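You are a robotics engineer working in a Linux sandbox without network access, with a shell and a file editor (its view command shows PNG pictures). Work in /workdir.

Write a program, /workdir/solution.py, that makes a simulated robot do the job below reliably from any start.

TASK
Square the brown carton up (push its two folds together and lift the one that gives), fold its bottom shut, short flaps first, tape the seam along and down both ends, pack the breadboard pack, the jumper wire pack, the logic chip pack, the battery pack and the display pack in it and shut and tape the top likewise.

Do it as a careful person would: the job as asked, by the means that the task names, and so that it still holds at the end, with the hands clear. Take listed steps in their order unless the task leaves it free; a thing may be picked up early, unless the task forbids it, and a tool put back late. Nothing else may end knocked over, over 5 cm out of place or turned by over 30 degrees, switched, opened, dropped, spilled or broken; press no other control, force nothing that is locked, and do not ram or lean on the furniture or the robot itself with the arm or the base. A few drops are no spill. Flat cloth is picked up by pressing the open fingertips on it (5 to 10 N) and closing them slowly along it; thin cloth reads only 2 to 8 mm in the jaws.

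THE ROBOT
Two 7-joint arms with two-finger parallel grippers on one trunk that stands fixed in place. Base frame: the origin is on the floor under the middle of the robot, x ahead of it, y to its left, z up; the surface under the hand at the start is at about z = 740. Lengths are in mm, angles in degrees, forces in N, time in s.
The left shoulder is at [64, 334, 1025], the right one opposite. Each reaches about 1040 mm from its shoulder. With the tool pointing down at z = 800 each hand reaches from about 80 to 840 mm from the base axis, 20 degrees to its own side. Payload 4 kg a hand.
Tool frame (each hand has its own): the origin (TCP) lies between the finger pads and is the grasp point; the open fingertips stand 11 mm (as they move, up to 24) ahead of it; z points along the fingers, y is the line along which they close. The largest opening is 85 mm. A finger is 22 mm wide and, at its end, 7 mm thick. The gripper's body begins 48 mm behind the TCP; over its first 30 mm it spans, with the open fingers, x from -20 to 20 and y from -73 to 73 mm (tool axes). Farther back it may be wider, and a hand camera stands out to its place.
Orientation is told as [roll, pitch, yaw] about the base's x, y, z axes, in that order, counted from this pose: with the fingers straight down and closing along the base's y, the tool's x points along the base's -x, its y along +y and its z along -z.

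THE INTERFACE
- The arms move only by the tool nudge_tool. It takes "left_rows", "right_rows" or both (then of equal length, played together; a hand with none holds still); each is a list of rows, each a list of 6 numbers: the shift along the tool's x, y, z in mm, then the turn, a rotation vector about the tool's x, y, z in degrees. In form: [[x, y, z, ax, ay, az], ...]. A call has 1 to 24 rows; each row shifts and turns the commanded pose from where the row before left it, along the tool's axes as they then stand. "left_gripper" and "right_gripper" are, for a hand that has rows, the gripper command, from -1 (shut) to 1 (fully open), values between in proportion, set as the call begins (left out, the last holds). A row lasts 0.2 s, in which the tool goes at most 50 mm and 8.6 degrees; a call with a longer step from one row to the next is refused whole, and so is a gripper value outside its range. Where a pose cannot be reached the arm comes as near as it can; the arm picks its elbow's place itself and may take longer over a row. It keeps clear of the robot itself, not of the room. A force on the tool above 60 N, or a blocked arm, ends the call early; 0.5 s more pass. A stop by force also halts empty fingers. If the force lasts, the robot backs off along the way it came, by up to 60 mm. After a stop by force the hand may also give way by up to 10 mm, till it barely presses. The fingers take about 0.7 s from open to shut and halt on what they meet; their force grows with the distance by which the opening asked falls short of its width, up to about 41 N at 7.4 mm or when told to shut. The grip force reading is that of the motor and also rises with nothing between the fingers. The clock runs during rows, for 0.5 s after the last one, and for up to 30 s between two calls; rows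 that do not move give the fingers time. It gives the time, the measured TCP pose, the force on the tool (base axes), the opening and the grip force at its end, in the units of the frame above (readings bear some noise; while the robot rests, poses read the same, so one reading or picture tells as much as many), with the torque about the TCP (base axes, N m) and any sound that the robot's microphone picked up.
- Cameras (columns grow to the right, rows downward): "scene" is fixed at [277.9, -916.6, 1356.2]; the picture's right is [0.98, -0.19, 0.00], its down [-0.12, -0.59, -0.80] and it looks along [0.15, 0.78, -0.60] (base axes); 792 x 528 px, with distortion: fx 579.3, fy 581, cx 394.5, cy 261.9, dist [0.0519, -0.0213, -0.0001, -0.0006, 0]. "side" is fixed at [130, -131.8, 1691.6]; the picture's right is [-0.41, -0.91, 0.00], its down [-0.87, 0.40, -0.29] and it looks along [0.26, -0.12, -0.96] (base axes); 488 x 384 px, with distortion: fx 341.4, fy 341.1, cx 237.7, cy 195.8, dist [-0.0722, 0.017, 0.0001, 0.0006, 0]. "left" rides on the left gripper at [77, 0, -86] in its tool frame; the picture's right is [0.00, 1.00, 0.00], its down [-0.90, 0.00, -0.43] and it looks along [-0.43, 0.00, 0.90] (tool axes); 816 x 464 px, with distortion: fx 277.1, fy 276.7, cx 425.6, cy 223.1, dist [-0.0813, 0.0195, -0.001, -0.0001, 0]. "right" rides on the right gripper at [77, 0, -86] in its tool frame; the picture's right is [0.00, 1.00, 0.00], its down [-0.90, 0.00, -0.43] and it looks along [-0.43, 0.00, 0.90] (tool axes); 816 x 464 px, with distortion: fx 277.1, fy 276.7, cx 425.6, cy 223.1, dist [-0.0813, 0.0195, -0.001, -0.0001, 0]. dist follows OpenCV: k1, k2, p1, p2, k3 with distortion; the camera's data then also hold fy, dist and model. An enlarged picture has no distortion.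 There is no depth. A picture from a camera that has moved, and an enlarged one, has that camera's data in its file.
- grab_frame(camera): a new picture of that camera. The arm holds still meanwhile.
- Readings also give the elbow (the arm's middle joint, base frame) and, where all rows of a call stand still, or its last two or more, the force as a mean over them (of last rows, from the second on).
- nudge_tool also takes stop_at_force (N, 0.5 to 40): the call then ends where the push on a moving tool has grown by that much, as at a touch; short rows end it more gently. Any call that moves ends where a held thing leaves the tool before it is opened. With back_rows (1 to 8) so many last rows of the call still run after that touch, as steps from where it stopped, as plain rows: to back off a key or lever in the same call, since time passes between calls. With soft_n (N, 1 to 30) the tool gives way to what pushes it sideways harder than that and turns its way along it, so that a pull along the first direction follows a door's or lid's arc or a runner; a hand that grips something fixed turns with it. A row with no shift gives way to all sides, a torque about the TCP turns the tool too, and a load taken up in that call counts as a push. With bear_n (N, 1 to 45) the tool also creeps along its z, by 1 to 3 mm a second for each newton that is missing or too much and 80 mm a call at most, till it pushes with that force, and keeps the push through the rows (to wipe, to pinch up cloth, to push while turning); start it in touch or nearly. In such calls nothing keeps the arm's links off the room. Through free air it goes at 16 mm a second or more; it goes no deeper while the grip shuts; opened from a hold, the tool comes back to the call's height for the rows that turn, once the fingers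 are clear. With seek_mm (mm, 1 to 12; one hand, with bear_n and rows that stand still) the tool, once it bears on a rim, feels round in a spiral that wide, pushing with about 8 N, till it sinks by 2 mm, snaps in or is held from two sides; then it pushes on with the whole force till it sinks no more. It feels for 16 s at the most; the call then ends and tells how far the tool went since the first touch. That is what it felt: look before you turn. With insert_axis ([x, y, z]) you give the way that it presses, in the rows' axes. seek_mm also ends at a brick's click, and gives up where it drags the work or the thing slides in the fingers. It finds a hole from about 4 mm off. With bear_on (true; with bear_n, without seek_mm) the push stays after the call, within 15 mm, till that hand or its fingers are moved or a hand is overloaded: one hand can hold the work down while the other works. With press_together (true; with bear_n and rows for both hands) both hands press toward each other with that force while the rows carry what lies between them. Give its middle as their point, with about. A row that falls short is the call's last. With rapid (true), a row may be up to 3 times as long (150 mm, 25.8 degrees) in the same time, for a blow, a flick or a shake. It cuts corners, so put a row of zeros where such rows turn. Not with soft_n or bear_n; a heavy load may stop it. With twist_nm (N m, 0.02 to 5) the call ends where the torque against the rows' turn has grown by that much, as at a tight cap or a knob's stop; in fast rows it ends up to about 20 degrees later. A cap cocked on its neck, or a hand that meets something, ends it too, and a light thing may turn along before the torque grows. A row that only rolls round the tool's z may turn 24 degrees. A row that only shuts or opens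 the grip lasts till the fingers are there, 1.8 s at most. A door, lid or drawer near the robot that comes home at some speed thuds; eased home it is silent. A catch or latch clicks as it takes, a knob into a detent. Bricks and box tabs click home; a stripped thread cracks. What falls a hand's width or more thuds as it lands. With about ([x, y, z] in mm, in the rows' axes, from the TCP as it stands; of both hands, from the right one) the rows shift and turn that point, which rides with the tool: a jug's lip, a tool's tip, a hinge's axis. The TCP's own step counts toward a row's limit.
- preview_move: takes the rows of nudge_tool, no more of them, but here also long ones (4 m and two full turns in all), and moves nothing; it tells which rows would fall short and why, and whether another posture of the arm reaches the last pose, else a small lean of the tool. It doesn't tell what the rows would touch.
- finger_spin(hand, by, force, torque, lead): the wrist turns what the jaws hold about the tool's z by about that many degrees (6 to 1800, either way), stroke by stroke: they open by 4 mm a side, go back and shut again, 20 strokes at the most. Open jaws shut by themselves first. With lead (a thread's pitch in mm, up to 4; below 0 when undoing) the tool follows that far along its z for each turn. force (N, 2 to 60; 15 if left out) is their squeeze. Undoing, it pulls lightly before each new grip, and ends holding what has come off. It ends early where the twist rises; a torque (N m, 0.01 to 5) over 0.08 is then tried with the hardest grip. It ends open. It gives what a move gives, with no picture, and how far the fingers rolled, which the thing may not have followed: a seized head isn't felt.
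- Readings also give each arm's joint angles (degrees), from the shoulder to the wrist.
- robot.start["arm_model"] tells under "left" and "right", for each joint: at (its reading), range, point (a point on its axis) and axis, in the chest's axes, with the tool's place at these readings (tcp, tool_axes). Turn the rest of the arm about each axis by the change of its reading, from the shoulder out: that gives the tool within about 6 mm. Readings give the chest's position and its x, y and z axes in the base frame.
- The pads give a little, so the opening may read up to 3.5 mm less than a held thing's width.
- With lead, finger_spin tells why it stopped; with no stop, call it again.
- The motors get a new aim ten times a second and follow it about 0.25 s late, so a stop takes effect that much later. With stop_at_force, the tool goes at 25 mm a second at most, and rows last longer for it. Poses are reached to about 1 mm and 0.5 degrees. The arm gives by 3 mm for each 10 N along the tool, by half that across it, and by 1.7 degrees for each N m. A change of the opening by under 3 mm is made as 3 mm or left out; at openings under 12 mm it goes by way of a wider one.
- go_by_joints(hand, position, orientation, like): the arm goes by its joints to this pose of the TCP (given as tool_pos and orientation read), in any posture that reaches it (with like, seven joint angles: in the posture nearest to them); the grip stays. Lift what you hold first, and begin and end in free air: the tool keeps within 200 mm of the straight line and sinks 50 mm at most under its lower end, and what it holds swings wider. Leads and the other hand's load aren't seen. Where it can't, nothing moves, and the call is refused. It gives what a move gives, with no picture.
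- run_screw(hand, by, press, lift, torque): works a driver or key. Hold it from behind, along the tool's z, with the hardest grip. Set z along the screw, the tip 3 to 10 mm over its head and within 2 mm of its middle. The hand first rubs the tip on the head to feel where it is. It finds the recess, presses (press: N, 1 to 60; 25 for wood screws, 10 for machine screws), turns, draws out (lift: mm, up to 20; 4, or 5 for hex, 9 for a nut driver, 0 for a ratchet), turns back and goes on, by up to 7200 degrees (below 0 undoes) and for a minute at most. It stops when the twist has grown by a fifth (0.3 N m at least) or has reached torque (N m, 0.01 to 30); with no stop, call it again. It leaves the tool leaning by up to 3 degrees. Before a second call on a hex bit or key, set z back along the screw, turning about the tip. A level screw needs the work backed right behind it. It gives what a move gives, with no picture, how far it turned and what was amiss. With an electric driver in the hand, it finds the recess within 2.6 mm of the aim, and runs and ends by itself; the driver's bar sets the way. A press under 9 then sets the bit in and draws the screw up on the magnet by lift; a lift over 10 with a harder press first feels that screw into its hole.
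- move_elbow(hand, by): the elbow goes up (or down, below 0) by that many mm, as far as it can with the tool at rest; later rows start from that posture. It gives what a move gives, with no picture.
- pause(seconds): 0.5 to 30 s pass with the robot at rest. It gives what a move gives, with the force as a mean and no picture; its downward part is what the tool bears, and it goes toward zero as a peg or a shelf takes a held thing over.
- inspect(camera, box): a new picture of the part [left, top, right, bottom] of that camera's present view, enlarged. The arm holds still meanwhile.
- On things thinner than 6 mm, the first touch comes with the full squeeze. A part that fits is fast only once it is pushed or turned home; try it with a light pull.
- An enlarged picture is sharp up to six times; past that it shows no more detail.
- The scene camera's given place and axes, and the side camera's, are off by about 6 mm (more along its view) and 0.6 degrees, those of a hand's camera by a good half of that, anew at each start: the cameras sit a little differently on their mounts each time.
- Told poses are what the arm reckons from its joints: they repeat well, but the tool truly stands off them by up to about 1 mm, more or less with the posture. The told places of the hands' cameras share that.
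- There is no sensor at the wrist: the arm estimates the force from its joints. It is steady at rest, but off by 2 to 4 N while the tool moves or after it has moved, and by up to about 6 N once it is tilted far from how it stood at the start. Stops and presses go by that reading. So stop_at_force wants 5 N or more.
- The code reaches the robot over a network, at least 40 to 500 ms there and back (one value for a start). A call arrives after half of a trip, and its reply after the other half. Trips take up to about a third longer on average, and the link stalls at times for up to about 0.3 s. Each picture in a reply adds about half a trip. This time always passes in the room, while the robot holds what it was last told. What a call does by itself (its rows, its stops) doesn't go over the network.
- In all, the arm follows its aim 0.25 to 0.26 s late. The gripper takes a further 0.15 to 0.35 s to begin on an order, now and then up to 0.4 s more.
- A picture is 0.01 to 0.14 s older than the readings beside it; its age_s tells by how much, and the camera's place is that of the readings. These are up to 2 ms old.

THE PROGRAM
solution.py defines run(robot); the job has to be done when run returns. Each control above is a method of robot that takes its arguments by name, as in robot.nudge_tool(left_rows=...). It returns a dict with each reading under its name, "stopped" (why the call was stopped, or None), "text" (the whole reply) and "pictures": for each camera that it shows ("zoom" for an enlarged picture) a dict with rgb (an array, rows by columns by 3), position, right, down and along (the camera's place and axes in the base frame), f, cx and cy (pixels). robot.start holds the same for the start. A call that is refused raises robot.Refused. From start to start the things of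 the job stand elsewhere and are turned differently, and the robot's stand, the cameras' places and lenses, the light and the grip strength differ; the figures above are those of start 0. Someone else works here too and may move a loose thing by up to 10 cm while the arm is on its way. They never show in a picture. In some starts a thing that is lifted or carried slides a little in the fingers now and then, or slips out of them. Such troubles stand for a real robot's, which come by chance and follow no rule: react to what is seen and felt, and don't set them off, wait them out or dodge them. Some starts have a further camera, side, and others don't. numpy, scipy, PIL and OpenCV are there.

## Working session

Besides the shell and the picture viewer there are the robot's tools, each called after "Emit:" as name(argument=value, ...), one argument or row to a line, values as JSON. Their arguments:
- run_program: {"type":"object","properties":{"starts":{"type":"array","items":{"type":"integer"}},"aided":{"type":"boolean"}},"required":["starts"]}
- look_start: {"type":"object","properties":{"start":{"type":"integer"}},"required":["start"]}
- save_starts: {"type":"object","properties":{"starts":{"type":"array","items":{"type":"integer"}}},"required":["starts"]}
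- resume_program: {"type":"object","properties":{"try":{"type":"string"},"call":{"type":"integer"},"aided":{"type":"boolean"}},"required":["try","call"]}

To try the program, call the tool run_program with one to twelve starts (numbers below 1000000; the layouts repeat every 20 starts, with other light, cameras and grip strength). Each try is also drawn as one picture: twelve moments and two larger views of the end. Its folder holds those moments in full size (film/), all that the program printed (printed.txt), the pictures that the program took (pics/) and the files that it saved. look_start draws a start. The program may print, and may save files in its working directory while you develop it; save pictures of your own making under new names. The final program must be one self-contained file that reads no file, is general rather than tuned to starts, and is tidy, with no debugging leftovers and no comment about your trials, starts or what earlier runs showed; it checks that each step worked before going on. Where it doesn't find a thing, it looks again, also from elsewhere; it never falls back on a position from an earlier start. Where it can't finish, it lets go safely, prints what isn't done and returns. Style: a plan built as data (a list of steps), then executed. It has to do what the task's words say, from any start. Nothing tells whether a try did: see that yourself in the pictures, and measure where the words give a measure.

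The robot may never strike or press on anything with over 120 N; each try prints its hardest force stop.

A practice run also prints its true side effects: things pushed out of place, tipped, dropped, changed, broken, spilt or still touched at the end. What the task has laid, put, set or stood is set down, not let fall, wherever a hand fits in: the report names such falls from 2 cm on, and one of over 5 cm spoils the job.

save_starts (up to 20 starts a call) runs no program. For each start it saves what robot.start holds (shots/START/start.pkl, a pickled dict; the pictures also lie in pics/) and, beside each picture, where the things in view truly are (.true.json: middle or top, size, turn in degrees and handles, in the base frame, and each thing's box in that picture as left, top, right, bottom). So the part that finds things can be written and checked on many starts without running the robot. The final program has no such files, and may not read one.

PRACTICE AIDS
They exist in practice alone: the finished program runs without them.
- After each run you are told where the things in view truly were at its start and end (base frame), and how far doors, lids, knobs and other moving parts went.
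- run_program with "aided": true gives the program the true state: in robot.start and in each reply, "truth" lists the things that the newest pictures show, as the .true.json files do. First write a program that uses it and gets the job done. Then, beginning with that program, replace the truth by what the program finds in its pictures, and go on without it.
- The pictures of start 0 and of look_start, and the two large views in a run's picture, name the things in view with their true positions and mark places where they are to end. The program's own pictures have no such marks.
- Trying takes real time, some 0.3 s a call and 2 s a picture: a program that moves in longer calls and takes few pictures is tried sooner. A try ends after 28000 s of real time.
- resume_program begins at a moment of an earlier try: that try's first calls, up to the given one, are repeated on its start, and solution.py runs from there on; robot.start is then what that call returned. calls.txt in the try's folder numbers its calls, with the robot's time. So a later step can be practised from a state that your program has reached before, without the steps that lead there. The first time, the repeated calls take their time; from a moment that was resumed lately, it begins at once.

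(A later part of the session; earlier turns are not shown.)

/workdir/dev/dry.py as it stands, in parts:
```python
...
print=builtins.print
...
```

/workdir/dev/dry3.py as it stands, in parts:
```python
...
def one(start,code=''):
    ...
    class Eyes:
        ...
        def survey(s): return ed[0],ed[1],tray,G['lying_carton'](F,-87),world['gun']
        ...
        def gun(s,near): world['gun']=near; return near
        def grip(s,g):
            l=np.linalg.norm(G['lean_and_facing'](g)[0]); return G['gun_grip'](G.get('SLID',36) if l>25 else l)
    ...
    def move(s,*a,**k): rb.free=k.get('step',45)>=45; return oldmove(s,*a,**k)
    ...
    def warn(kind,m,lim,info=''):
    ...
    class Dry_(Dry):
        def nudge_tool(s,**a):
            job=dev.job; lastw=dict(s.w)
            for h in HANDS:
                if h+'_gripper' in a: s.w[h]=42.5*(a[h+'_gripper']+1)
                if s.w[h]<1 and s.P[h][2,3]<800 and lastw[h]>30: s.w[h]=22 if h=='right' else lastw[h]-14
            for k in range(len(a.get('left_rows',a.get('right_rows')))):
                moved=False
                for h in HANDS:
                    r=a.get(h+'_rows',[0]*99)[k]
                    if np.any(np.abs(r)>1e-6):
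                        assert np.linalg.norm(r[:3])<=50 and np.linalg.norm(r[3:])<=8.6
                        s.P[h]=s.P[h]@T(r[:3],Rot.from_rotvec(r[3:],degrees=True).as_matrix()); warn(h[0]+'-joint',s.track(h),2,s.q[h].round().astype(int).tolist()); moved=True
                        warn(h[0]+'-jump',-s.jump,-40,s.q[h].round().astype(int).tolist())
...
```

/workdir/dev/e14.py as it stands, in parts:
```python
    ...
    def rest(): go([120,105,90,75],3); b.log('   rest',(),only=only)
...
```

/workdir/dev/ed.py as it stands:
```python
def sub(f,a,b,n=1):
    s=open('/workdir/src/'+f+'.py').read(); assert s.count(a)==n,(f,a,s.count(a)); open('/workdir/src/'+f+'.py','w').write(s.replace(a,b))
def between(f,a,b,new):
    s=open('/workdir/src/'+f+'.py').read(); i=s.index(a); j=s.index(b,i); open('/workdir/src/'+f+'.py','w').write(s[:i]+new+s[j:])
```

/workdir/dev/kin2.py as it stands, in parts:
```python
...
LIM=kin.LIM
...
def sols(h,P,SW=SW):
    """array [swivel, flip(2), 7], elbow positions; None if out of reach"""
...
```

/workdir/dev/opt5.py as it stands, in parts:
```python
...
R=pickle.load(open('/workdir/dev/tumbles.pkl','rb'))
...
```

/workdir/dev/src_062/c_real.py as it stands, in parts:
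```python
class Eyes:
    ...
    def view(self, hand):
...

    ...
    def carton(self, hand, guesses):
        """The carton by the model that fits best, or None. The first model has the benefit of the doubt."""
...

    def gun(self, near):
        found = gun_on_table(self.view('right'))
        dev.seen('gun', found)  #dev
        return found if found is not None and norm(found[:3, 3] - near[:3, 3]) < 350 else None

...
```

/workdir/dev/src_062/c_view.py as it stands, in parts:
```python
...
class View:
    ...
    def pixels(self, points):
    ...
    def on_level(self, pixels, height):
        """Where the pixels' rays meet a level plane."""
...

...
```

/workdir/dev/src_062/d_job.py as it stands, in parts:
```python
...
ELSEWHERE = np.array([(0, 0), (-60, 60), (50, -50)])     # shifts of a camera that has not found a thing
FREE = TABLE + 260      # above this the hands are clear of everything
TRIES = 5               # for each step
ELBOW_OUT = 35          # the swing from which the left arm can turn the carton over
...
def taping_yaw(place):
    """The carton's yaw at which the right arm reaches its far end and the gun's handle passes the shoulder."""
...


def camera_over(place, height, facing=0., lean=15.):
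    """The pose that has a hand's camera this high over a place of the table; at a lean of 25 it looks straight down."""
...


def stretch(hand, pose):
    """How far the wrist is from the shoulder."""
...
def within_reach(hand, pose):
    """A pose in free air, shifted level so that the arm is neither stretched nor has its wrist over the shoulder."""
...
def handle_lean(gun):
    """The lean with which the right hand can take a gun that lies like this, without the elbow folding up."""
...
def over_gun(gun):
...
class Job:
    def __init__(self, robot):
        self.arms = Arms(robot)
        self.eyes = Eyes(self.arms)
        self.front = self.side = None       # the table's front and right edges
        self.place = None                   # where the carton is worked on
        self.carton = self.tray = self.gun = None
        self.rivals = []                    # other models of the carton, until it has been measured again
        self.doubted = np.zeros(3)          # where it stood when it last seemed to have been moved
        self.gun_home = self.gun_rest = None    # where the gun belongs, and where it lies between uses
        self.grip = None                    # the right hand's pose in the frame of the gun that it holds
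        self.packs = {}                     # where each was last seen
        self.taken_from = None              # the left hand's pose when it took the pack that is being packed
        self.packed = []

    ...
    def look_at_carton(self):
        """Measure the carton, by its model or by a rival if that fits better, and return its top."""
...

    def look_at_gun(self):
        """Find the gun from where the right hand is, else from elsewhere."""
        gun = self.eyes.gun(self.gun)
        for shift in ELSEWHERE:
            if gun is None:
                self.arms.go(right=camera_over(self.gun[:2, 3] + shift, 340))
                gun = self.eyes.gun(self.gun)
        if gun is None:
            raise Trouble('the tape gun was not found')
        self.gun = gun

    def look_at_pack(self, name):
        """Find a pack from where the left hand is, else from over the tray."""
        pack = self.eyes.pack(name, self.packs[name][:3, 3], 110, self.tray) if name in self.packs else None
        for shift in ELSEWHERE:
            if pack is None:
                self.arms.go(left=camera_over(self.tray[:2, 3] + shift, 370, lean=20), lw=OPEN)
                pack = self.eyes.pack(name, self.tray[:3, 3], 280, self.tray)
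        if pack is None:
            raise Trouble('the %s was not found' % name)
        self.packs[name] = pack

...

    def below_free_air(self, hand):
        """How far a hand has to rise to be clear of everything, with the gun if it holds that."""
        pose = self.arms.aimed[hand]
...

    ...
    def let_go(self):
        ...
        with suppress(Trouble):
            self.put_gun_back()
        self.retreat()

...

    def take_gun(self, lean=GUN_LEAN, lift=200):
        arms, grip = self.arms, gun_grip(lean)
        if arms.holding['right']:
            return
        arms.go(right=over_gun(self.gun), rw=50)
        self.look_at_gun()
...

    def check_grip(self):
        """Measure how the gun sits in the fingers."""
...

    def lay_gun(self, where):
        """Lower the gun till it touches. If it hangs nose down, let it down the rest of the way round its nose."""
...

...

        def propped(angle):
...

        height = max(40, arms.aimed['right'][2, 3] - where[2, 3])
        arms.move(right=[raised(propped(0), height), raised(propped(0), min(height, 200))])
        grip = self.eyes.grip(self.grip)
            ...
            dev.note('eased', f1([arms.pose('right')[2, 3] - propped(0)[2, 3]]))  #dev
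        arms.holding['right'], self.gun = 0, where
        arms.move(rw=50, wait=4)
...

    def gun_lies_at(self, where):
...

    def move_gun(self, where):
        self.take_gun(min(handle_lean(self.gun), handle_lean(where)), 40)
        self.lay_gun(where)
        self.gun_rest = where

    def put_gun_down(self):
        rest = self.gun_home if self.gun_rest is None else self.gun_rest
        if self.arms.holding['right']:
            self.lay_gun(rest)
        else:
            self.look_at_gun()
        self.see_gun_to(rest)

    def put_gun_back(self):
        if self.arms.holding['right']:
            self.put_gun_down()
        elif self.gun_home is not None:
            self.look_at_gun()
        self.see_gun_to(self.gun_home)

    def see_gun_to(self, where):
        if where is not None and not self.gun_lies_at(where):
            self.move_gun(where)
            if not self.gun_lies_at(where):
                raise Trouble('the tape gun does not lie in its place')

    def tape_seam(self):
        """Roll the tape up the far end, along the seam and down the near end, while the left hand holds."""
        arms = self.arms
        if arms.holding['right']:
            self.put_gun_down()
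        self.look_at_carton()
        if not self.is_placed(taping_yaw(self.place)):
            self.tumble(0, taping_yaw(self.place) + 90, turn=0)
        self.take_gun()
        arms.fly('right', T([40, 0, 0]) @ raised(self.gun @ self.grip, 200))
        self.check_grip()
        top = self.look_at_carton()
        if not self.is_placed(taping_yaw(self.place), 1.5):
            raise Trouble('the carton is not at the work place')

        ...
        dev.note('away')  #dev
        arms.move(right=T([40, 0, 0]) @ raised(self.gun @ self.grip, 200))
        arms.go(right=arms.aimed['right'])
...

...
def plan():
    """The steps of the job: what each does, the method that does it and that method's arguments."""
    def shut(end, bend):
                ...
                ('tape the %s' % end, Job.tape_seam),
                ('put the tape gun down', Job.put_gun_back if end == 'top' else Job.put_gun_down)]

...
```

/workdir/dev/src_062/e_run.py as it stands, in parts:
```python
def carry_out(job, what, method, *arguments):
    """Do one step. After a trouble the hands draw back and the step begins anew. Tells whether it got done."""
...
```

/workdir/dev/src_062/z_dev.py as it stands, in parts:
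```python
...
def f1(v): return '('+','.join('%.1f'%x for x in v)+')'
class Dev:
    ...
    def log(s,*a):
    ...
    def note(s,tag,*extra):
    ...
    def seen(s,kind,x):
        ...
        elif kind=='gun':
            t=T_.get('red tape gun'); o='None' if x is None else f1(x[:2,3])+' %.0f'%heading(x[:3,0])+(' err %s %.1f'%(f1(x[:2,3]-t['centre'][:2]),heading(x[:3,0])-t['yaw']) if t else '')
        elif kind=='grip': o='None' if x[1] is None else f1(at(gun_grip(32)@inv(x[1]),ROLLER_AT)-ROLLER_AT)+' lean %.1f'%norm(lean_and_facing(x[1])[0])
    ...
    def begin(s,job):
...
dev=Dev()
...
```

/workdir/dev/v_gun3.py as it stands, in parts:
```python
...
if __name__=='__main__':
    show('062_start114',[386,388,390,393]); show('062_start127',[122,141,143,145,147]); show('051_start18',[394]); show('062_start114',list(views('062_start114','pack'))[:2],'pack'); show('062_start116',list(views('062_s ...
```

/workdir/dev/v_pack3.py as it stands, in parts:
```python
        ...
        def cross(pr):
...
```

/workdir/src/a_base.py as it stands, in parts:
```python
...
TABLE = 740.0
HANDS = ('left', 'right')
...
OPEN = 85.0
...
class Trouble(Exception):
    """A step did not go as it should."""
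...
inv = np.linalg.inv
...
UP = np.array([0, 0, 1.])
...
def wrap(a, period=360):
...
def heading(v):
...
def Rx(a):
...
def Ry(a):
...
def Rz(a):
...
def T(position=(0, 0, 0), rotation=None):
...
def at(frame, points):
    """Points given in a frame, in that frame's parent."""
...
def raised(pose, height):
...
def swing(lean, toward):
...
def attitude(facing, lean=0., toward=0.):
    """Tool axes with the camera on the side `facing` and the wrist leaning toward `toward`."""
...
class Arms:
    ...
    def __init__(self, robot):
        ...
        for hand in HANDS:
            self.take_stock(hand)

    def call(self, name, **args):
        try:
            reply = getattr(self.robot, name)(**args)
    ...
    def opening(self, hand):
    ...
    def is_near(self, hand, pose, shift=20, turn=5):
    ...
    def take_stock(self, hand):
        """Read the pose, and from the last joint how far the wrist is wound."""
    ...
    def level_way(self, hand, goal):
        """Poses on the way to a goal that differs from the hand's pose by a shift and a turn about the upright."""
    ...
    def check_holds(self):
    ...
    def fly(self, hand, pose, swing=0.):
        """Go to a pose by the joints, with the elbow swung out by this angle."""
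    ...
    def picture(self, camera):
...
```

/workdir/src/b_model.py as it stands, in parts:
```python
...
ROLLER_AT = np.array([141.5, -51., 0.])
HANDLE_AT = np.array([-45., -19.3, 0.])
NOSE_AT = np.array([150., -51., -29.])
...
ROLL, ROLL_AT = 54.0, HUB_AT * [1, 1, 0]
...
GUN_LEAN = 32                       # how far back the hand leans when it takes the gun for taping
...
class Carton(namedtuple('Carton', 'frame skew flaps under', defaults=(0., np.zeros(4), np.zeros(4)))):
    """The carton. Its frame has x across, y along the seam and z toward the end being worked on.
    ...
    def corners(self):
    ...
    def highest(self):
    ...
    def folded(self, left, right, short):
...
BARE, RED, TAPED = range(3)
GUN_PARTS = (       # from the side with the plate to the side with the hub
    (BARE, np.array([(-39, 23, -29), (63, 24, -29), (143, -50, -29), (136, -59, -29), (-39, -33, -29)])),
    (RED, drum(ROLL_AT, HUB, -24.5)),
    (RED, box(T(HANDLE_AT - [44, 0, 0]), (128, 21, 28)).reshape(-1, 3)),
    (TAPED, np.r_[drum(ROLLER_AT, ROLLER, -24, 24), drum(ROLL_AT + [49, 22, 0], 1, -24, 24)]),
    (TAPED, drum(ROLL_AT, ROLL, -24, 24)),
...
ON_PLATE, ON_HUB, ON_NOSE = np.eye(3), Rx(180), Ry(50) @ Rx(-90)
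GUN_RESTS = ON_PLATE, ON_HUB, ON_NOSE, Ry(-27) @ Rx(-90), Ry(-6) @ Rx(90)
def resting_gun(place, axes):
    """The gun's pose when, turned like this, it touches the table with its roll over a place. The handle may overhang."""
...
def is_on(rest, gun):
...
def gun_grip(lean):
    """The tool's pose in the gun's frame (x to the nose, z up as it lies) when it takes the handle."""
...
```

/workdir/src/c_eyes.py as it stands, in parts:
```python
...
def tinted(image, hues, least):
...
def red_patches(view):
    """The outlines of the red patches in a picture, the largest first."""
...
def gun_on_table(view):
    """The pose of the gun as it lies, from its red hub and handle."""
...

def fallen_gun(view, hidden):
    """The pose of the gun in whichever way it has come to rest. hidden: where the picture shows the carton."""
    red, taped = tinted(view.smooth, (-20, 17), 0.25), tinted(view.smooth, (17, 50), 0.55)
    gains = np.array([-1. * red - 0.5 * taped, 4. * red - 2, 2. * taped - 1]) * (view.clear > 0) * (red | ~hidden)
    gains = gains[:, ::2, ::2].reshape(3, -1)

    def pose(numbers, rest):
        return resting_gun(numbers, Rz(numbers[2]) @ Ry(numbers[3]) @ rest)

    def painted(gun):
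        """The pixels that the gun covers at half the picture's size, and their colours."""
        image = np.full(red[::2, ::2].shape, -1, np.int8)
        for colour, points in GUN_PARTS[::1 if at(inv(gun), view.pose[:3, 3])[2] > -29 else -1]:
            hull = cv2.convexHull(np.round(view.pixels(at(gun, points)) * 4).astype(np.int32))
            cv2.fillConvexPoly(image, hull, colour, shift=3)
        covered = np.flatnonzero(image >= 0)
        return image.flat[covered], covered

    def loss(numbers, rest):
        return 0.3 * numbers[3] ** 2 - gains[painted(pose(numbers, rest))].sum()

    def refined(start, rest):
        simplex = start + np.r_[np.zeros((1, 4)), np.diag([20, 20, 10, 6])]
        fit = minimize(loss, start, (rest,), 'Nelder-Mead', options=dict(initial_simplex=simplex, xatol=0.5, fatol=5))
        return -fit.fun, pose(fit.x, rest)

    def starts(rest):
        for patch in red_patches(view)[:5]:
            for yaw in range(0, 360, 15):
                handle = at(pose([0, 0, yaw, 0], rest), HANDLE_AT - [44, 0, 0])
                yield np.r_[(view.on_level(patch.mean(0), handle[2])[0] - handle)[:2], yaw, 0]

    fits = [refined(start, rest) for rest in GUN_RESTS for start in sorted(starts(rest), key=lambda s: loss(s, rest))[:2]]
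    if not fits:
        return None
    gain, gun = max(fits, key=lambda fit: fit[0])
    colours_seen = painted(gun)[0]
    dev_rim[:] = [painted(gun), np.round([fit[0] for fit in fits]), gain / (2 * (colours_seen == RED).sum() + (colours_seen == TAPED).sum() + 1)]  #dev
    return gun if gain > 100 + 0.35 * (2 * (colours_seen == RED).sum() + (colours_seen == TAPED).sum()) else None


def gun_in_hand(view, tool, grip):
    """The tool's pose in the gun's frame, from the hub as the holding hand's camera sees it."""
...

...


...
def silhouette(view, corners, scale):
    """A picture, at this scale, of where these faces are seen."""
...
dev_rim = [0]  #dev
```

View /workdir/view/a.png

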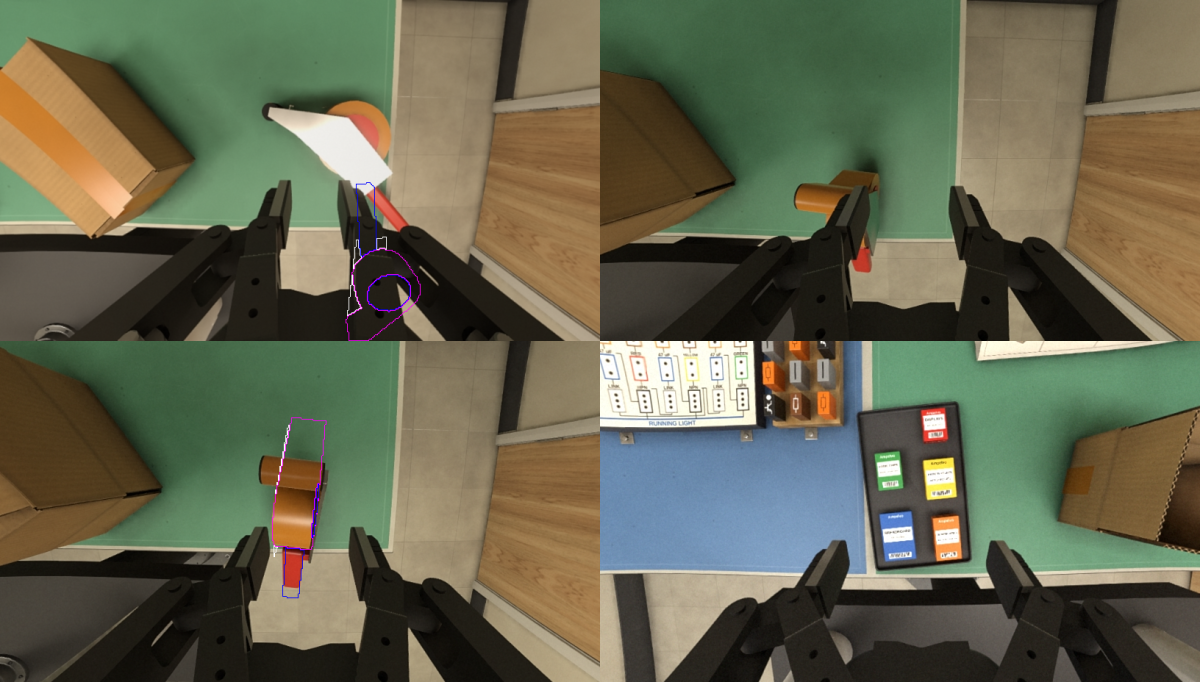

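```bash
cd /workdir && cat > /tmp/e.py <<'E'
from ed import *
between('c_eyes','def fallen_gun','def gun_in_hand','''def fallen_gun(view, hidden):
    """The pose of the gun in whichever way it has come to rest. hidden: where the picture shows the carton."""
    red = tinted(view.smooth, (-20, 17), 0.25) & (view.smooth[..., 0] > 30)
    taped = tinted(view.smooth, (17, 50), 0.55) & ~hidden
    matches = (np.array([-1. * red, red, taped]) * view.clear)[:, ::2, ::2].reshape(3, -1)
    worth = np.array([0.5, 2, 1])

    def pose(numbers, rest):
        return resting_gun(numbers, Rz(numbers[2]) @ Ry(numbers[3]) @ rest)

    def agreement(gun):
        """How much of the gun's red and tape-coloured area the picture shows in these colours, and that area."""
        image = np.full(red[::2, ::2].shape, -1, np.int8)
        for colour, points in GUN_PARTS[::1 if at(inv(gun), view.pose[:3, 3])[2] > -29 else -1]:
            hull = cv2.convexHull(np.round(view.pixels(at(gun, points)) * 4).astype(np.int32))
            cv2.fillConvexPoly(image, hull, colour, shift=3)
        covered = np.flatnonzero(image >= 0)
        parts = image.flat[covered]
        dev_rim[0] = parts, covered  #dev
        return worth[parts] @ matches[parts, covered], worth[parts] @ (parts != BARE)

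    def loss(numbers, rest):
        return 0.2 * numbers[3] ** 2 - np.dot(agreement(pose(numbers, rest)), [1, -0.3])

    def refined(start, rest):
        simplex = start + np.r_[np.zeros((1, 4)), np.diag([20, 20, 10, 6])]
        fit = minimize(loss, start, (rest,), 'Nelder-Mead', options=dict(initial_simplex=simplex, xatol=0.5, fatol=5))
        return fit.fun, pose(fit.x, rest)

    def starts(rest):
        for patch in red_patches(view)[:5]:
            for yaw in range(0, 360, 15):
                handle = at(pose([0, 0, yaw, 0], rest), HANDLE_AT - [44, 0, 0])
                yield np.r_[(view.on_level(patch.mean(0), handle[2])[0] - handle)[:2], yaw, 0]

    fits = [refined(start, rest) for rest in GUN_RESTS
            for start in sorted(starts(rest), key=lambda start: -agreement(pose(start, rest))[0])[:3]]
    if not fits:
        return None
    gun = min(fits, key=lambda fit: fit[0])[1]
    shown, area = agreement(gun)
    dev_rim[1:] = [np.round([-fit[0] for fit in fits]).reshape(5, -1).max(1), shown / max(area, 1)]  #dev
    return gun if shown > 100 + 0.6 * area else None


''')
s=open('/workdir/dev/v_gun3.py').read()
s=s.replace("(1,6,7,10)","(1,2,7,9)")
open('/workdir/dev/v_gun3.py','w').write(s)
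E
./py /tmp/e.py && ./py dev/v_gun3.py
```

```text
062_start114 386 None [-892. -289. -411.  557. -559.] 0.42 0.8s None
062_start114 388 None [ -679.  -149. -1022.   490.   447.] 0.40 0.9s None
062_start114 390 ('(357.4,-637.1,764.4)', '41', '(0.2,0.0,-10.0)') [  47. 1089. -327.  435.  551.] 0.73 1.2s None
062_start114 393 None [-911. -224. -868.  438. -611.] 0.38 0.9s None
062_start127 122 ('(433.9,-715.0,769.0)', '-0', '(0.0,0.0,10.0)') [4350.  775. 1012. 1351.  985.] 0.91 1.2s None
062_start127 141 None 0 0.00 0.1s None
062_start127 143 None 0 0.00 0.1s None
062_start127 145 ('(277.9,-631.1,781.2)', '-7', '(5.7,-8.2,0.0)') [  12.  357.  246. 1457. 1141.] 0.81 1.1s None
062_start127 147 None 0 0.00 0.1s None
051_start18 394 ('(268.1,-81.7,764.7)', '66', '(0.4,0.0,-10.0)') [ 888. 1223.  113.  778.  978.] 0.67 2.1s ([271.0, -81.0, 766.0], 61.0)
062_start114 185 None [-412.  -55. -401.   28.   46.] 0.31 1.6s None
062_start114 188 None [-700.  -72.   -0. -126.   87.] 0.43 1.9s None
062_start116 45 ('(434.9,-616.1,769.4)', '0', '(0.1,0.0,10.0)') [1057.  615.  388.  676.  281.] 0.91 1.9s None
062_start116 59 ('(435.7,-614.7,769.3)', '1', '(0.1,0.0,10.0)') [489. 373. 229. 214. 303.] 0.95 1.7s None
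062_start116 72 ('(435.9,-615.8,769.5)', '0', '(0.1,0.0,10.0)') [481. 366. 103. 206. 304.] 0.96 1.6s None
```

View /workdir/view/a.png

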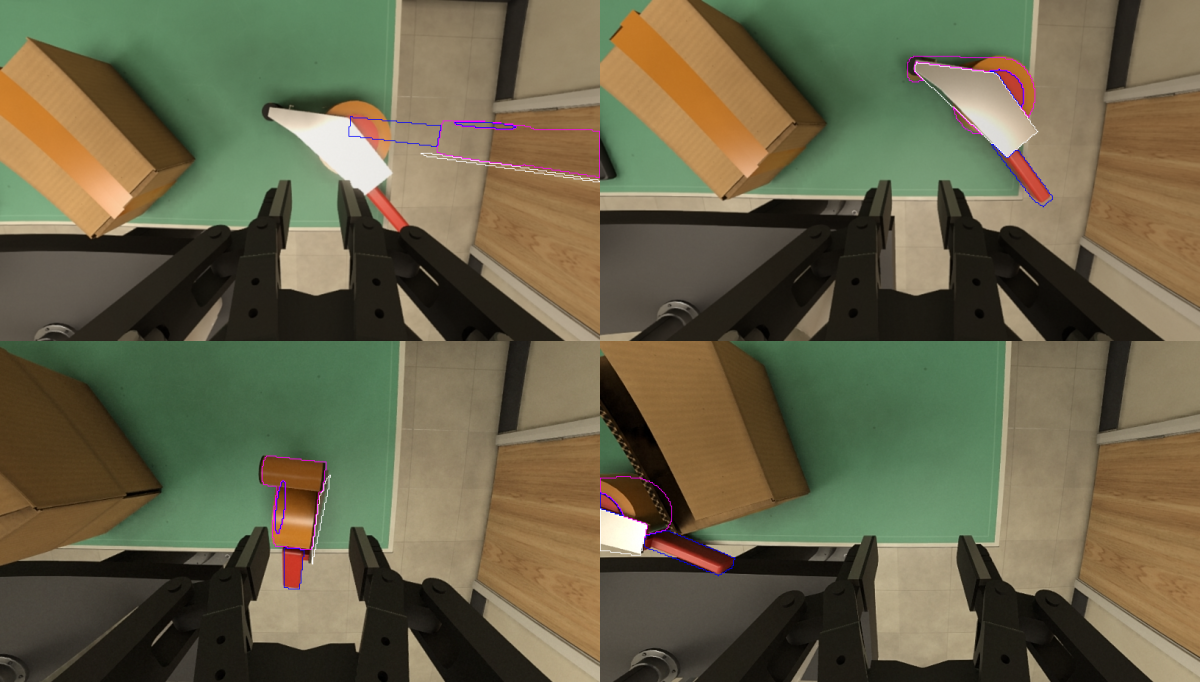

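```bash
cd /workdir && cat > /tmp/e.py <<'E'
from ed import *
sub('c_eyes','''    fits = [refined(start, rest) for rest in GUN_RESTS
            for start in sorted(starts(rest), key=lambda start: -agreement(pose(start, rest))[0])[:3]]
''','''    def share(gun):
        shown, area = agreement(gun)
        return shown / (area + 200)

    fits = [refined(start, rest) for rest in GUN_RESTS
            for start in sorted(starts(rest), key=lambda start: share(pose(start, rest)))[-3:]]
''')
between('c_eyes','''    shown, area = agreement(gun)
    dev_rim''','def gun_in_hand','''    dev_rim[1:] = [np.round([-fit[0] for fit in fits]).reshape(5, -1).max(1), share(gun)]  #dev
    return gun if share(gun) > 0.55 else None


''')
between('c_real','    def gun(self, near):','    def grip(','''    def gun(self, carton=None):
        """The gun as it lies on its plate; with the carton given, also as it may have fallen near that."""
        view = self.view('right')
        found = gun_on_table(view)
        if found is None and carton is not None:
            found = fallen_gun(view, silhouette(view, carton.corners(), 1) > 0)
        dev.seen('gun', found)  #dev
        return found

''')
between('d_job','    def look_at_gun(self):','    def look_at_pack','''    def look_at_gun(self):
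        """Find the gun from where the right hand is, else from elsewhere on either side of the carton."""
        gun = self.eyes.gun()
        last = at(self.gun, HANDLE_AT)[:2] - [40, 0]
        for place in (*(last + ELSEWHERE), [self.front + 40, self.side + 130], [self.front + 40, self.place[1] + 130]):
            if gun is None:
                self.arms.go(left=self.aside(), right=within_reach('right', camera_over(place, 370)))
                gun = self.eyes.gun(self.carton)
        if gun is None:
            raise Trouble('the tape gun was not found')
        self.gun = gun

''')
sub('d_job','''    def below_free_air(''','''    def aside(self):
        """Where the left hand is out of the right one's way."""
        return camera_over([self.front + 200, 250], 370)

    def below_free_air(''')
between('d_job','    def take_gun(','    def check_grip','''    def take_gun(self, lean, lift):
        arms, grip = self.arms, gun_grip(lean)
        arms.go(right=over_gun(self.gun), rw=50)
        self.look_at_gun()
        if not is_on(ON_PLATE, self.gun):
            raise Trouble('the tape gun has fallen over')
        for attempt in range(3):
            arms.go(right=raised(self.gun @ grip, 60))
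            closer = self.eyes.gun()
            self.gun = self.gun if closer is None else closer
            if arms.is_near('right', raised(self.gun @ grip, 60)):
                break
        if self.gun_home is None:
            self.gun_home = self.gun
        self.lift_gun(grip, HANDLE, lift)

    def lift_gun(self, grip, width, lift):
        arms = self.arms
        arms.move(right=raised(self.gun @ grip, 35), step=20)
        if arms.move(right=self.gun @ grip, step=6, stop_at_force=12):
            raise Trouble('the fingers did not get down beside the tape gun')
        arms.move(rw=0, wait=5)
        if abs(arms.opening('right') - width) > width / 4:
            raise Trouble('the fingers did not close on the tape gun')
        arms.holding['right'], self.grip = width, grip
        arms.move(right=raised(self.gun @ grip, 30), step=12)
        arms.move(right=raised(self.gun @ grip, lift), step=30)
        dev.note('gun')  #dev

    def carrying_height(self, where):
        """Low over the table if the gun stays on its side of the carton and hardly turns, else over the carton."""
        turn = heading((where[:3, :3] @ self.gun[:3, :3].T)[:, 0])
        return 40 if abs(turn) < 35 and self.gun[1, 3] < self.place[1] - 190 else self.carton.highest() - TABLE + 50

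    def tip_gun(self):
        """Give a fallen gun a quarter turn: by the handle from its hub onto its nose, by the roll onto its plate."""
        arms, gun, spot = self.arms, self.gun, [self.front + 140, self.place[1] - 215]
        if is_on(ON_HUB, gun):
            grip, width = T(HANDLE_AT - [20, 0, 0], ON_HUB @ attitude(0, 10, 180)), HANDLE
            level, goal = resting_gun(spot, Rz(-heading(gun[:3, 0])) @ gun[:3, :3]), resting_gun(spot, ON_NOSE)
        else:
            turn = 90 - heading(gun[:3, 2])
            grip, width = inv(gun) @ T(at(gun, ROLL_AT) + 20 * UP, attitude(-turn)), 56
            level = resting_gun(spot, Rz(turn) @ gun[:3, :3])
            goal = resting_gun(np.subtract(spot, [0, 55]), Rx(64) @ level[:3, :3])
        height = max(self.carrying_height(level), 60)
        arms.go(right=raised(gun @ grip, 200), rw=min(width + 40, OPEN))
        try:
            self.lift_gun(grip, width, height)
            arms.move(right=arms.level_way('right', raised(level @ grip, height)), step=35)
            arms.move(right=[raised(goal @ grip, 60), raised(goal @ grip, 20)], step=25)
        finally:
            if arms.holding['right']:
                drop = at(arms.aimed['right'] @ inv(grip), ROLL_AT)[2] - TABLE
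                arms.move(right=raised(arms.aimed['right'], -drop), step=5, stop_at_force=7)
                dev.note('tipped', f1(arms.pose('right')[:3, 3] - (goal @ grip)[:3, 3]))  #dev
                arms.holding['right'], self.gun = 0, arms.aimed['right'] @ inv(grip)
                arms.move(rw=min(width + 40, OPEN), wait=4)
        out = arms.aimed['right'] @ T([0, 0, -70])
        arms.move(right=[out, raised(out, 200)], step=15)

''')
between('d_job','    def move_gun(','    def tape_seam','''    def move_gun(self, where):
        askew = abs(heading(self.gun[:3, 0])) > 35
        self.take_gun(0 if askew else min(handle_lean(self.gun), handle_lean(where)), self.carrying_height(where))
        self.lay_gun(where)
        self.gun_rest = where

    def put_gun_down(self):
        rest = self.gun_home if self.gun_rest is None else self.gun_rest
        if self.arms.holding['right']:
            self.lay_gun(rest)
        else:
            self.look_at_gun()
        self.see_gun_to(rest)

    def put_gun_back(self):
        if self.arms.holding['right']:
            self.put_gun_down()
        elif self.gun_home is not None:
            self.look_at_gun()
        if self.gun_home is not None:
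            self.see_gun_to(self.gun_home)

    def see_gun_to(self, where):
        """Make sure that the gun lies on its plate at a place."""
        for attempt in range(4):
            if self.gun_lies_at(where):
                self.grip = None
                return
            if not is_on(ON_PLATE, self.gun):
                self.look_at_gun()
            self.arms.go(left=self.aside())
            if is_on(ON_PLATE, self.gun):
                self.move_gun(where)
            else:
                self.tip_gun()
                self.look_at_gun()
        raise Trouble('the tape gun does not lie in its place')

''')
sub('d_job','''        if arms.holding['right']:
            self.put_gun_down()
        self.look_at_carton()''','''        if self.grip is not None or not is_on(ON_PLATE, self.gun):
            self.put_gun_down()
        self.look_at_carton()''')
sub('d_job','''        self.take_gun()
        arms.fly('right', T([40, 0, 0]) @ raised(self.gun @ self.grip, 200))''','''        self.take_gun(GUN_LEAN, CARRY)
        arms.fly('right', T([40, 0, 0]) @ raised(self.gun @ self.grip, CARRY))''')
sub('d_job','''        arms.move(right=T([40, 0, 0]) @ raised(self.gun @ self.grip, 200))''','''        arms.move(right=T([40, 0, 0]) @ raised(self.gun @ self.grip, CARRY))''')
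sub('d_job','TRIES = 5 ','CARRY = 110             # how high the gun is carried to the carton and back\nTRIES = 5 ')
sub('b_model','''HANDLE_AT = np.array([-45., -19.3, 0.])''','''HANDLE, HANDLE_AT = 22.0, np.array([-45., -19.3, 0.])     # the handle's width, and where it is held''')
sub('a_base','''        self.take_stock(hand)

    def go(''','''        self.take_stock(hand)
        self.check_holds()

    def go(''')
sub('d_job','''        arms.move(right=[raised(propped(0), height), raised(propped(0), min(height, 200))])''','''        arms.move(right=[raised(propped(0), height), raised(propped(0), min(height, CARRY))])''')
E
./py /tmp/e.py && ./py dev/v_gun3.py | cut -c1-130; sed -i 's/def gun(s,near): world\[.gun.\]=near; return near/def gun(s,c=None): world["gun"]=dev.job.gun; return dev.job.gun/' dev/dry3.py; grep -n "self.grip\b" src/d_job.py | head -40 | cut -c1-120 | wc -l
```

```text
062_start114 386 None [-892. -289. -263.  557. -546.] 0.40 1.1s None
062_start114 388 None [-679. -220.   -0.  490.  447.] 0.39 1.0s None
062_start114 390 ('(357.4,-637.1,764.4)', '41', '(0.2,0.0,-10.0)') [  47. 1089.  -47.  435.  551.] 0.68 0.9s None
062_start114 393 None [ -853.  -168. -1236.   438.  -451.] 0.36 0.9s None
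062_start127 122 ('(433.9,-715.0,769.0)', '-0', '(0.0,0.0,10.0)') [4350. 1387. 1759. 1344.  979.] 0.88 1.0s None
062_start127 141 None 0 0.00 0.1s None
062_start127 143 None 0 0.00 0.1s None
062_start127 145 ('(277.9,-631.1,781.2)', '-7', '(5.7,-8.2,0.0)') [  85.  357.  248. 1457. 1141.] 0.76 0.9s None
062_start127 147 None 0 0.00 0.1s None
051_start18 394 ('(268.1,-81.7,764.7)', '66', '(0.4,0.0,-10.0)') [ 888. 1223.   85.  778.  985.] 0.63 0.9s ([271.0, -81.0, 766.0],
062_start114 185 None [-412.  -42. -401.   28.   39.] 0.30 0.7s None
062_start114 188 None [ 163.  163. -112.  215.  178.] 0.40 0.7s None
062_start116 45 ('(434.9,-615.9,769.8)', '1', '(0.2,0.0,10.0)') [1054.  615.  226.  673.  398.] 0.81 0.8s None
062_start116 59 ('(435.7,-614.7,769.3)', '1', '(0.1,0.0,10.0)') [489. 374. 277. 276. 302.] 0.75 0.8s None
062_start116 72 ('(435.9,-615.8,769.5)', '0', '(0.1,0.0,10.0)') [481. 366. 100. 274. 304.] 0.76 0.8s None
16
```

```bash
cd /workdir && cat > /tmp/e.py <<'E'
from ed import *
between('d_job','    def put_gun_down(self):','    def see_gun_to','''    def put_gun_down(self, for_good=False):
        """Lay the gun where it rests between uses or, for good, where it was found."""
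        if self.gun_home is None:
            return
        rest = self.gun_home if self.gun_rest is None else self.gun_rest
        if self.arms.holding['right']:
            self.lay_gun(rest)
        else:
            self.look_at_gun()
        self.see_gun_to(self.gun_home if for_good else rest)

''')
sub('d_job','self.put_gun_back()','self.put_gun_down(for_good=True)')
sub('e_run',"Job.put_gun_back if end == 'top' else Job.put_gun_down)","Job.put_gun_down, end == 'top')")
sub('d_job',"arms.holding['right'], self.gun = 0, where","arms.holding['right'], self.gun, self.grip = 0, where, None")
between('d_job',"                drop = at(","                arms.move(rw=min",'''                arms.holding['right'], self.gun = 0, arms.aimed['right'] @ inv(grip)
                arms.move(right=raised(arms.aimed['right'], TABLE - at(self.gun, ROLL_AT)[2]), step=5, stop_at_force=7)
                dev.note('tipped', f1(arms.pose('right')[:3, 3] - (goal @ grip)[:3, 3]))  #dev
''')
sub('d_job',"# the right hand's pose in the frame of the gun that it holds","# the right hand's pose in the gun's frame, till the gun is laid down")
sub('z_dev',"+(' err %s %.1f'%(f1(x[:2,3]-t['centre'][:2]),heading(x[:3,0])-t['yaw']) if t else '')","+' up'+f1(x[2,:3]*10)+(' err %s %.1f'%(f1(x[:3,3]-t['centre']),heading(x[:3,0])-t['yaw']) if t else '')")
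E
./py /tmp/e.py; cat > dev/m_fall.py <<'E'
def setup(job):
    dev.last=-1; a=job.arms
    for k,st in enumerate(plan()[:3]): dev.k=k; carry_out(job,*st)
    dev.k=5; spot=np.array([job.front+190,job.place[1]-250])
    def release(j,goal,w,gap=0):
        g=j.grip; a.move(right=[raised(goal@g,80),raised(goal@g,20+gap)],step=25)
        a.move(right=raised(goal@g,gap-8),step=5,stop_at_force=7); a.holding['right']=0; a.move(rw=w,wait=4)
        out=a.aimed['right']@T([0,0,-70]); a.move(right=[out,raised(out,200)],step=15); j.gun=goal
    def nose(j,yaw):
        j.take_gun(10,100); j.gun_rest=T([j.front+200,j.side+75,769])
        a.move(right=a.level_way('right',raised(resting_gun(spot,Rz(yaw))@j.grip,260)))
        release(j,resting_gun(spot,Rz(yaw)@Ry(50)@Rx(-90)),60)
    def byroll(j,f):
        j.look_at_gun(); j.look_at_gun(); gun=j.gun
        grip=inv(gun)@T(at(gun,ROLL_AT)+20*UP,attitude(wrap(heading(gun[:3,2])+90,180)))
        a.go(right=raised(gun@grip,200),rw=OPEN); j.lift_gun(grip,56,80); release(j,resting_gun(spot,f(gun[:3,:3])),OPEN)
    def flat(j,roll,yaw,h):
        j.take_gun(20,100); j.gun_rest=T([j.front+200,j.side+75,769]); release(j,resting_gun(spot,Rz(yaw)@Rx(roll)),60,h)
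    def do(name,*f):
        dev.log('== test',name); ok=carry_out(job,name,*f); a.picture('scene'); dev.log('  ok',ok); return ok
    tests=[[('nose',nose,-150),('right',Job.put_gun_down),('nose',nose,-160),('hub',byroll,lambda R:Rotation.from_rotvec(64*np.cross(UP,R[:,2]),degrees=True).as_matrix()@R),('right',Job.put_gun_down)],
           [('E',flat,85,0,25),('right',Job.put_gun_down),('over',flat,110,10,70),('right',Job.put_gun_down)]]
    for t in tests[int(job.front>260)]:
        if not do(*t): break
E
./build dev/m_fall.py; ./py dev/dry3.py all 2>&1 | grep -v "jump\|-carton\|lay_gun.*r-joint" | sed 's/\[\[.*//' | grep -i "gun\|tape_seam\|Error\|TROUBLE" | cut -c1-170
```

```text
AttributeError: type object 'Job' has no attribute 'put_gun_back'. Did you mean: 'put_gun_down'?
AttributeError: type object 'Job' has no attribute 'put_gun_back'Traceback (most recent call last):
  File "/tmp/e.py", line 15, in <module>
    sub('e_run',"Job.put_gun_back if end == 'top' else Job.put_gun_down)","Job.put_gun_down, end == 'top')")
    ~~~^^^^^^^^^^^^^^^^^^^^^^^^^^^^^^^^^^^^^^^^^^^^^^^^^^^^^^^^^^^^^^^^^^^^^^^^^^^^^^^^^^^^^^^^^^^^^^^^^^^^^
  File "/workdir/dev/ed.py", line 2, in sub
    s=open('/workdir/src/'+f+'.py').read(); assert s.count(a)==n,(f,a,s.count(a)); open('/workdir/src/'+f+'.py','w').write(s.replace(a,b))
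                                                   ^^^^^^^^^^^^^
AssertionError: ('e_run', "Job.put_gun_back if end == 'top' else Job.put_gun_down)", 0)
```

```bash
cd /workdir && python3 - <<'E'
s=open('/tmp/e.py').read()
s="from ed import *\n"+s[s.index("sub('e_run'"):].replace("sub('e_run'","sub('d_job'")
open('/tmp/e.py','w').write(s)
E
./py /tmp/e.py; ./build dev/m_fall.py; ./py dev/dry3.py all 2>&1 | grep -v "jump\|-carton" | sed 's/\[\[.*//' | grep -i "gun\|tape_seam\|Error\|TROUBLE" | cut -c1-170
```

```text
lay_gun:1668 r-joint | arms.move(right=[raised(propped(0), he | n=1 0:-6 [-110, 95, -104, 110, -91, -73, 181]
lay_gun:1672 r-joint | arms.move(right=[raised(propped(sag()) | n=1 0:-8 [-114, 97, -100, 111, -89, -66, 183]
lay_gun:1673 r-joint | arms.move(right=raised(propped(0), -8) | n=1 0:-9 [-114, 94, -91, 111, -89, -57, 184]
lay_gun:1683 r-joint | arms.move(right=[raised(arms.aimed['ri | n=1 0:-8 [-114, 95, -98, 111, -90, -64, 183]
tape_seam:1767 hands | roll((end + 8, -TAB, 1), step=25) | n=11 7:3 4:4 8:4 0:4 14:5 
tape_seam:1770 hands | roll((far, -TAB, 1), step=5, wait=1) | n=11 7:4 4:4 8:4 0:5 14:6 
tape_seam:1772 hands | roll((far, -8, 1), step=8) | n=4 7:7 4:7 8:7 0:7 
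tape_seam:1774 hands | roll((end - 8, 4, 1), (end - 11, 10, 0 | n=3 7:7 4:7 0:8 
tape_seam:1787 gun-own | roll((-10, 6, -15), (-60, 5, -38), (-1 | n=19 7:17 4:17 0:17 8:22 19:22 
tape_seam:1789 gun-own | roll((10 - end, 7, -55), (2 - end, 5,  | n=20 7:17 4:17 0:17 8:21 17:21 
tape_seam:1792 gun-own | roll((near, -9, -55), step=4, wait=1) | n=20 7:22 4:22 0:22 8:25 17:25 
tape_seam:1794 gun-own | roll((near, -TAB, -55), step=6) | n=19 7:25 4:25 0:25 8:28 18:28 
tape_seam:1796 gun-own | roll((near - 6, -TAB, -42), (-1 - end, | n=19 7:28 4:28 0:29 18:35 8:35 
tape_seam:1799 gun-own | roll((-end - 35, 30, -25, 12), step=25 | n=11 7:21 4:21 0:22 17:28 14:28 
tape_seam:1800 gun-own | arms.move(left=[anchor(10), anchor(90, | n=11 7:21 4:21 0:22 17:28 14:28 
```

```bash
cd /workdir && python3 - <<'E'
s=open('dev/dry3.py').read()
if 'gun-table' not in s:
    s=s.replace("                for h in HANDS:\n                    S=B[h]","                if job.arms.holding['right'] and s.free: Gs=B['right'][len(A['right']):]; warn('gun-table',(Gs[:,2]-Gs[:,3]).min()-740,35)\n                for h in HANDS:\n                    S=B[h]")
    s=s.replace("s.w[h]=22 if h=='right' else","s.w[h]=(56 if lastw[h]>80 else 22) if h=='right' else").replace("s.P[h][2,3]<800 and","s.P[h][2,3]<830 and")
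    open('dev/dry3.py','w').write(s)
E
./py dev/dry3.py all 2>&1 | grep "gun-table\|tape_seam.*-carton" | cut -c1-150
cat > /tmp/c.py <<'E'
def run(robot):
    job=Job(robot); dev.begin(job); dev.k=5; job.survey(); job.carton=Carton(T(np.r_[job.place,TABLE+121],Rz(taping_yaw(job.place)))).folded(50,50,88)
    job.gun_home=job.gun_rest=T([job.front+200,job.side+75,769])
    def settle(c=None):
        g=job.gun; up=g[2,:3]
        if .5<up[2]<.99: R=Rotation.align_vectors([UP],[g[:3,2]])[0].as_matrix()@g[:3,:3]; g=resting_gun(at(g,ROLL_AT),R)
        return g
    job.eyes.gun=settle
    for rest,yaw,pl in CASES:
        job.arms.fly('right',camera_over([480,-560],420)); job.gun=resting_gun(np.array([job.front+pl[0],pl[1]]),Rz(yaw)@GUN_RESTS[rest]); job.grip=T(); carry_out(job,'x',Job.put_gun_down)
E
for c in "(1,42,(150,-600))" "(3,-7,(70,-600))" "(4,10,(150,-560))" "(1,66,(60,-60))"; do echo "--- $c"; ./py dev/dry3.py 0,2,11,14 "CASES=[$c]
$(cat /tmp/c.py)" 2>&1 | grep -v "jump\|times\|r-gun\|gun-table" | sed 's/|.*| n=/ n=/' | cut -c1-150; done
```

```text
tape_seam:1763 l-carton | arms.move(right=beside(110)) | n=20 4:-20 15:-20 0:-20 6:-20 12:-20 
tape_seam:1764 l-carton | roll((end + 10, 30, -5), (end + 12, 5, | n=20 4:-20 15:-20 0:-20 6:-20 12:-20 
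--- (1,42,(150,-600))
0 TROUBLE the fingers did not close on the tape gun ['put_gun_down:1705', 'see_gun_to:1719', 'tip_gun:1637', 'lift_gun:1612']

2 TROUBLE the fingers did not close on the tape gun ['put_gun_down:1705', 'see_gun_to:1719', 'tip_gun:1637', 'lift_gun:1612']

11 TROUBLE the fingers did not close on the tape gun ['put_gun_down:1705', 'see_gun_to:1719', 'tip_gun:1637', 'lift_gun:1612']

14 TROUBLE the fingers did not close on the tape gun ['put_gun_down:1705', 'see_gun_to:1719', 'tip_gun:1637', 'lift_gun:1612']

--- (3,-7,(70,-600))
tip_gun:1643 r-table  n=4 14:-28 0:-28 2:-28 11:-28 
tip_gun:1647 r-table  n=4 14:-34 0:-34 11:-34 2:-34 
tip_gun:1647 r-joint  n=2 0:0 11:2 [-78, 66, -46, 54, -7, 117, 35]
--- (4,10,(150,-560))
tip_gun:1643 r-table  n=4 14:-28 0:-28 2:-28 11:-28 
tip_gun:1647 r-table  n=4 14:-34 0:-34 2:-34 11:-34 
tip_gun:1647 r-joint  n=2 0:0 11:2 [-78, 66, -46, 54, -7, 117, 35]
--- (1,66,(60,-60))
0 TROUBLE the fingers did not close on the tape gun ['put_gun_down:1705', 'see_gun_to:1719', 'tip_gun:1637', 'lift_gun:1612']

2 TROUBLE the fingers did not close on the tape gun ['put_gun_down:1705', 'see_gun_to:1719', 'tip_gun:1637', 'lift_gun:1612']

11 TROUBLE the fingers did not close on the tape gun ['put_gun_down:1705', 'see_gun_to:1719', 'tip_gun:1637', 'lift_gun:1612']

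14 TROUBLE the fingers did not close on the tape gun ['put_gun_down:1705', 'see_gun_to:1719', 'tip_gun:1637', 'lift_gun:1612']

lift_gun:1607 r-joint  n=3 0:-5 14:-5 2:1 [40, 22, -5, 150, 50, -2, -29]
lift_gun:1608 r-joint  n=3 0:-7 14:-7 2:-0 [56, 33, 16, 152, 44, -18, -20]
lift_gun:1614 r-joint  n=3 0:-7 14:-7 2:0 [52, 29, 11, 152, 43, -13, -21]
lift_gun:1614 r-tray  n=3 11:-7 0:-7 14:-5 
lift_gun:1614 r-pack  n=2 0:-21 14:0 61
lift_gun:1615 r-joint  n=2 0:-3 14:-3 [24, 17, -25, 148, 30, 8, -11]
```

```bash
cd /workdir && sed -i 's/s.P\[h\]\[2,3\]<830 and/s.P[h][2,3]<850 and/' dev/dry3.py && cat > /tmp/e.py <<'E'
from data import *
import kin2
def m(P,sw=45):
    s=kin2.sols('right',P,np.radians(np.arange(-sw,sw+1,5.)))
    if s is None: return -99
    Q=s[0][:,0]; return np.minimum(Q-kin2.LIM[:,0],kin2.LIM[:,1]-Q).min(1).max()
for h in (90,75,60,45,30):
    o=[]
    for front,y in ((228,-450),(228,-490),(280,-450),(328,-450),(328,-490)):
        spot=np.array([front+140,y]); R=Rz(h-90)
        grip=T(HANDLE_AT-[30,0,0],ON_HUB@attitude(0,10,180)); P=resting_gun(spot,R@ON_NOSE)@grip
        level=resting_gun(spot,R@GUN_RESTS[3]); g=inv(level)@T(at(level,ROLL_AT)+20*UP,attitude(h-90)); Q=resting_gun(spot+R[:2,:2]@[0,-55],R@Rx(64)@GUN_RESTS[3])@g
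        o.append('%d/%d/%d  %d/%d/%d |'%tuple(m(x,20) for p in(P,Q) for x in(p,p@T([0,0,-70]),raised(p@T([0,0,-70]),200))))
    print(h,*o)
E
./py /tmp/e.py
```

```text
90 25/14/-1  29/16/0 | 19/8/-7  22/9/-7 | 24/13/0  26/13/-1 | 22/12/0  22/9/-4 | 17/6/-5  15/0/-14 |
75 34/27/9  41/29/11 | 31/21/4  34/22/6 | 37/27/11  39/28/12 | 36/27/13  38/27/12 | 31/22/9  32/20/6 |
60 21/30/19  39/42/22 | 29/33/15  47/36/18 | 24/32/23  43/43/25 | 28/34/26  47/43/27 | 35/36/22  47/37/22 |
45 8/15/18  26/32/33 | 15/22/25  33/40/29 | 10/15/18  28/33/36 | 13/17/19  31/35/38 | 20/24/26  38/43/36 |
30 -4/0/4  12/17/21 | 2/7/10  19/24/28 | -3/0/2  13/16/20 | 0/0/3  15/17/20 | 5/6/9  22/24/27 |
```

```bash
cd /workdir && cat > /tmp/e.py <<'E'
from ed import *
between('d_job','        arms, gun, spot = self.arms','        height = max(self.carrying','''        arms, gun, spot, yaw = self.arms, self.gun, np.array([self.front + 150, self.place[1] - 215]), -20
        if is_on(ON_HUB, gun):
            grips = {lean: T(HANDLE_AT - [30, 0, 0], ON_HUB @ attitude(0, lean, 180)) for lean in (10, 0, -10, -20)}
            lean = next((lean for lean in grips if stretch('right', gun @ grips[lean]) > 258), -20)
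            grip, width = grips[lean], HANDLE
            level = resting_gun(spot, Rz(yaw - heading(gun[:3, 0])) @ gun[:3, :3])
            goal = level if lean < 0 else resting_gun(spot, Rz(yaw) @ ON_NOSE)
        else:
            turn = yaw + 90 - heading(gun[:3, 2])
            grip, width = inv(gun) @ T(at(gun, ROLL_AT) + 20 * UP, attitude(yaw - turn)), 56
            level = resting_gun(spot, Rz(turn) @ gun[:3, :3])
            goal = resting_gun(spot - 55 * Rz(yaw)[:2, 1], swing(64, yaw - 90) @ level[:3, :3])
''')
sub('d_job','''        for attempt in range(4):
            if self.gun_lies_at''','''        for attempt in range(5):
            if self.gun_lies_at''')
E
./py /tmp/e.py; for c in "(1,42,(150,-600))" "(3,-7,(70,-600))" "(4,10,(150,-560))" "(1,66,(60,-60))" "(2,-150,(190,-500))"; do echo "--- $c"; ./py dev/dry3.py 0,2,11,14 "CASES=[$c]
$(cat /tmp/c.py)" 2>&1 | grep -v "jump\|times\|r-gun\|gun-table\|tip_gun.*r-table" | sed 's/|.*| n=/ n=/' | cut -c1-150; done
```

```text
--- (1,42,(150,-600))
--- (3,-7,(70,-600))
--- (4,10,(150,-560))
--- (1,66,(60,-60))
0 TROUBLE the tape gun does not lie in its place ['put_gun_down:1708', 'see_gun_to:1724']

14 TROUBLE the tape gun does not lie in its place ['put_gun_down:1708', 'see_gun_to:1724']

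lift_gun:1614 r-tray  n=3 11:-7 0:-7 14:-4 
lift_gun:1614 r-pack  n=2 0:-21 14:0 61
--- (2,-150,(190,-500))
```

```bash
cd /workdir && cat > /tmp/e.py <<'E'
from ed import *
sub('d_job',"level = resting_gun(spot, Rz(yaw - heading(gun[:3, 0]))","level = resting_gun(spot + [60, -40], Rz(yaw - heading(gun[:3, 0]))")
E
./py /tmp/e.py; for c in "(1,42,(150,-600))" "(1,66,(60,-60))"; do echo "--- $c"; ./py dev/dry3.py 0,2,11,14 "CASES=[$c]
$(cat /tmp/c.py)" 2>&1 | grep -v "jump\|times\|r-gun\|gun-table\|tip_gun.*r-table" | sed 's/|.*| n=/ n=/' | cut -c1-150; done; ./build dev/m_fall.py
```

```text
--- (1,42,(150,-600))
--- (1,66,(60,-60))
lift_gun:1614 r-tray  n=3 11:-7 0:-7 14:-4 
lift_gun:1614 r-pack  n=2 0:-21 14:0 61
```

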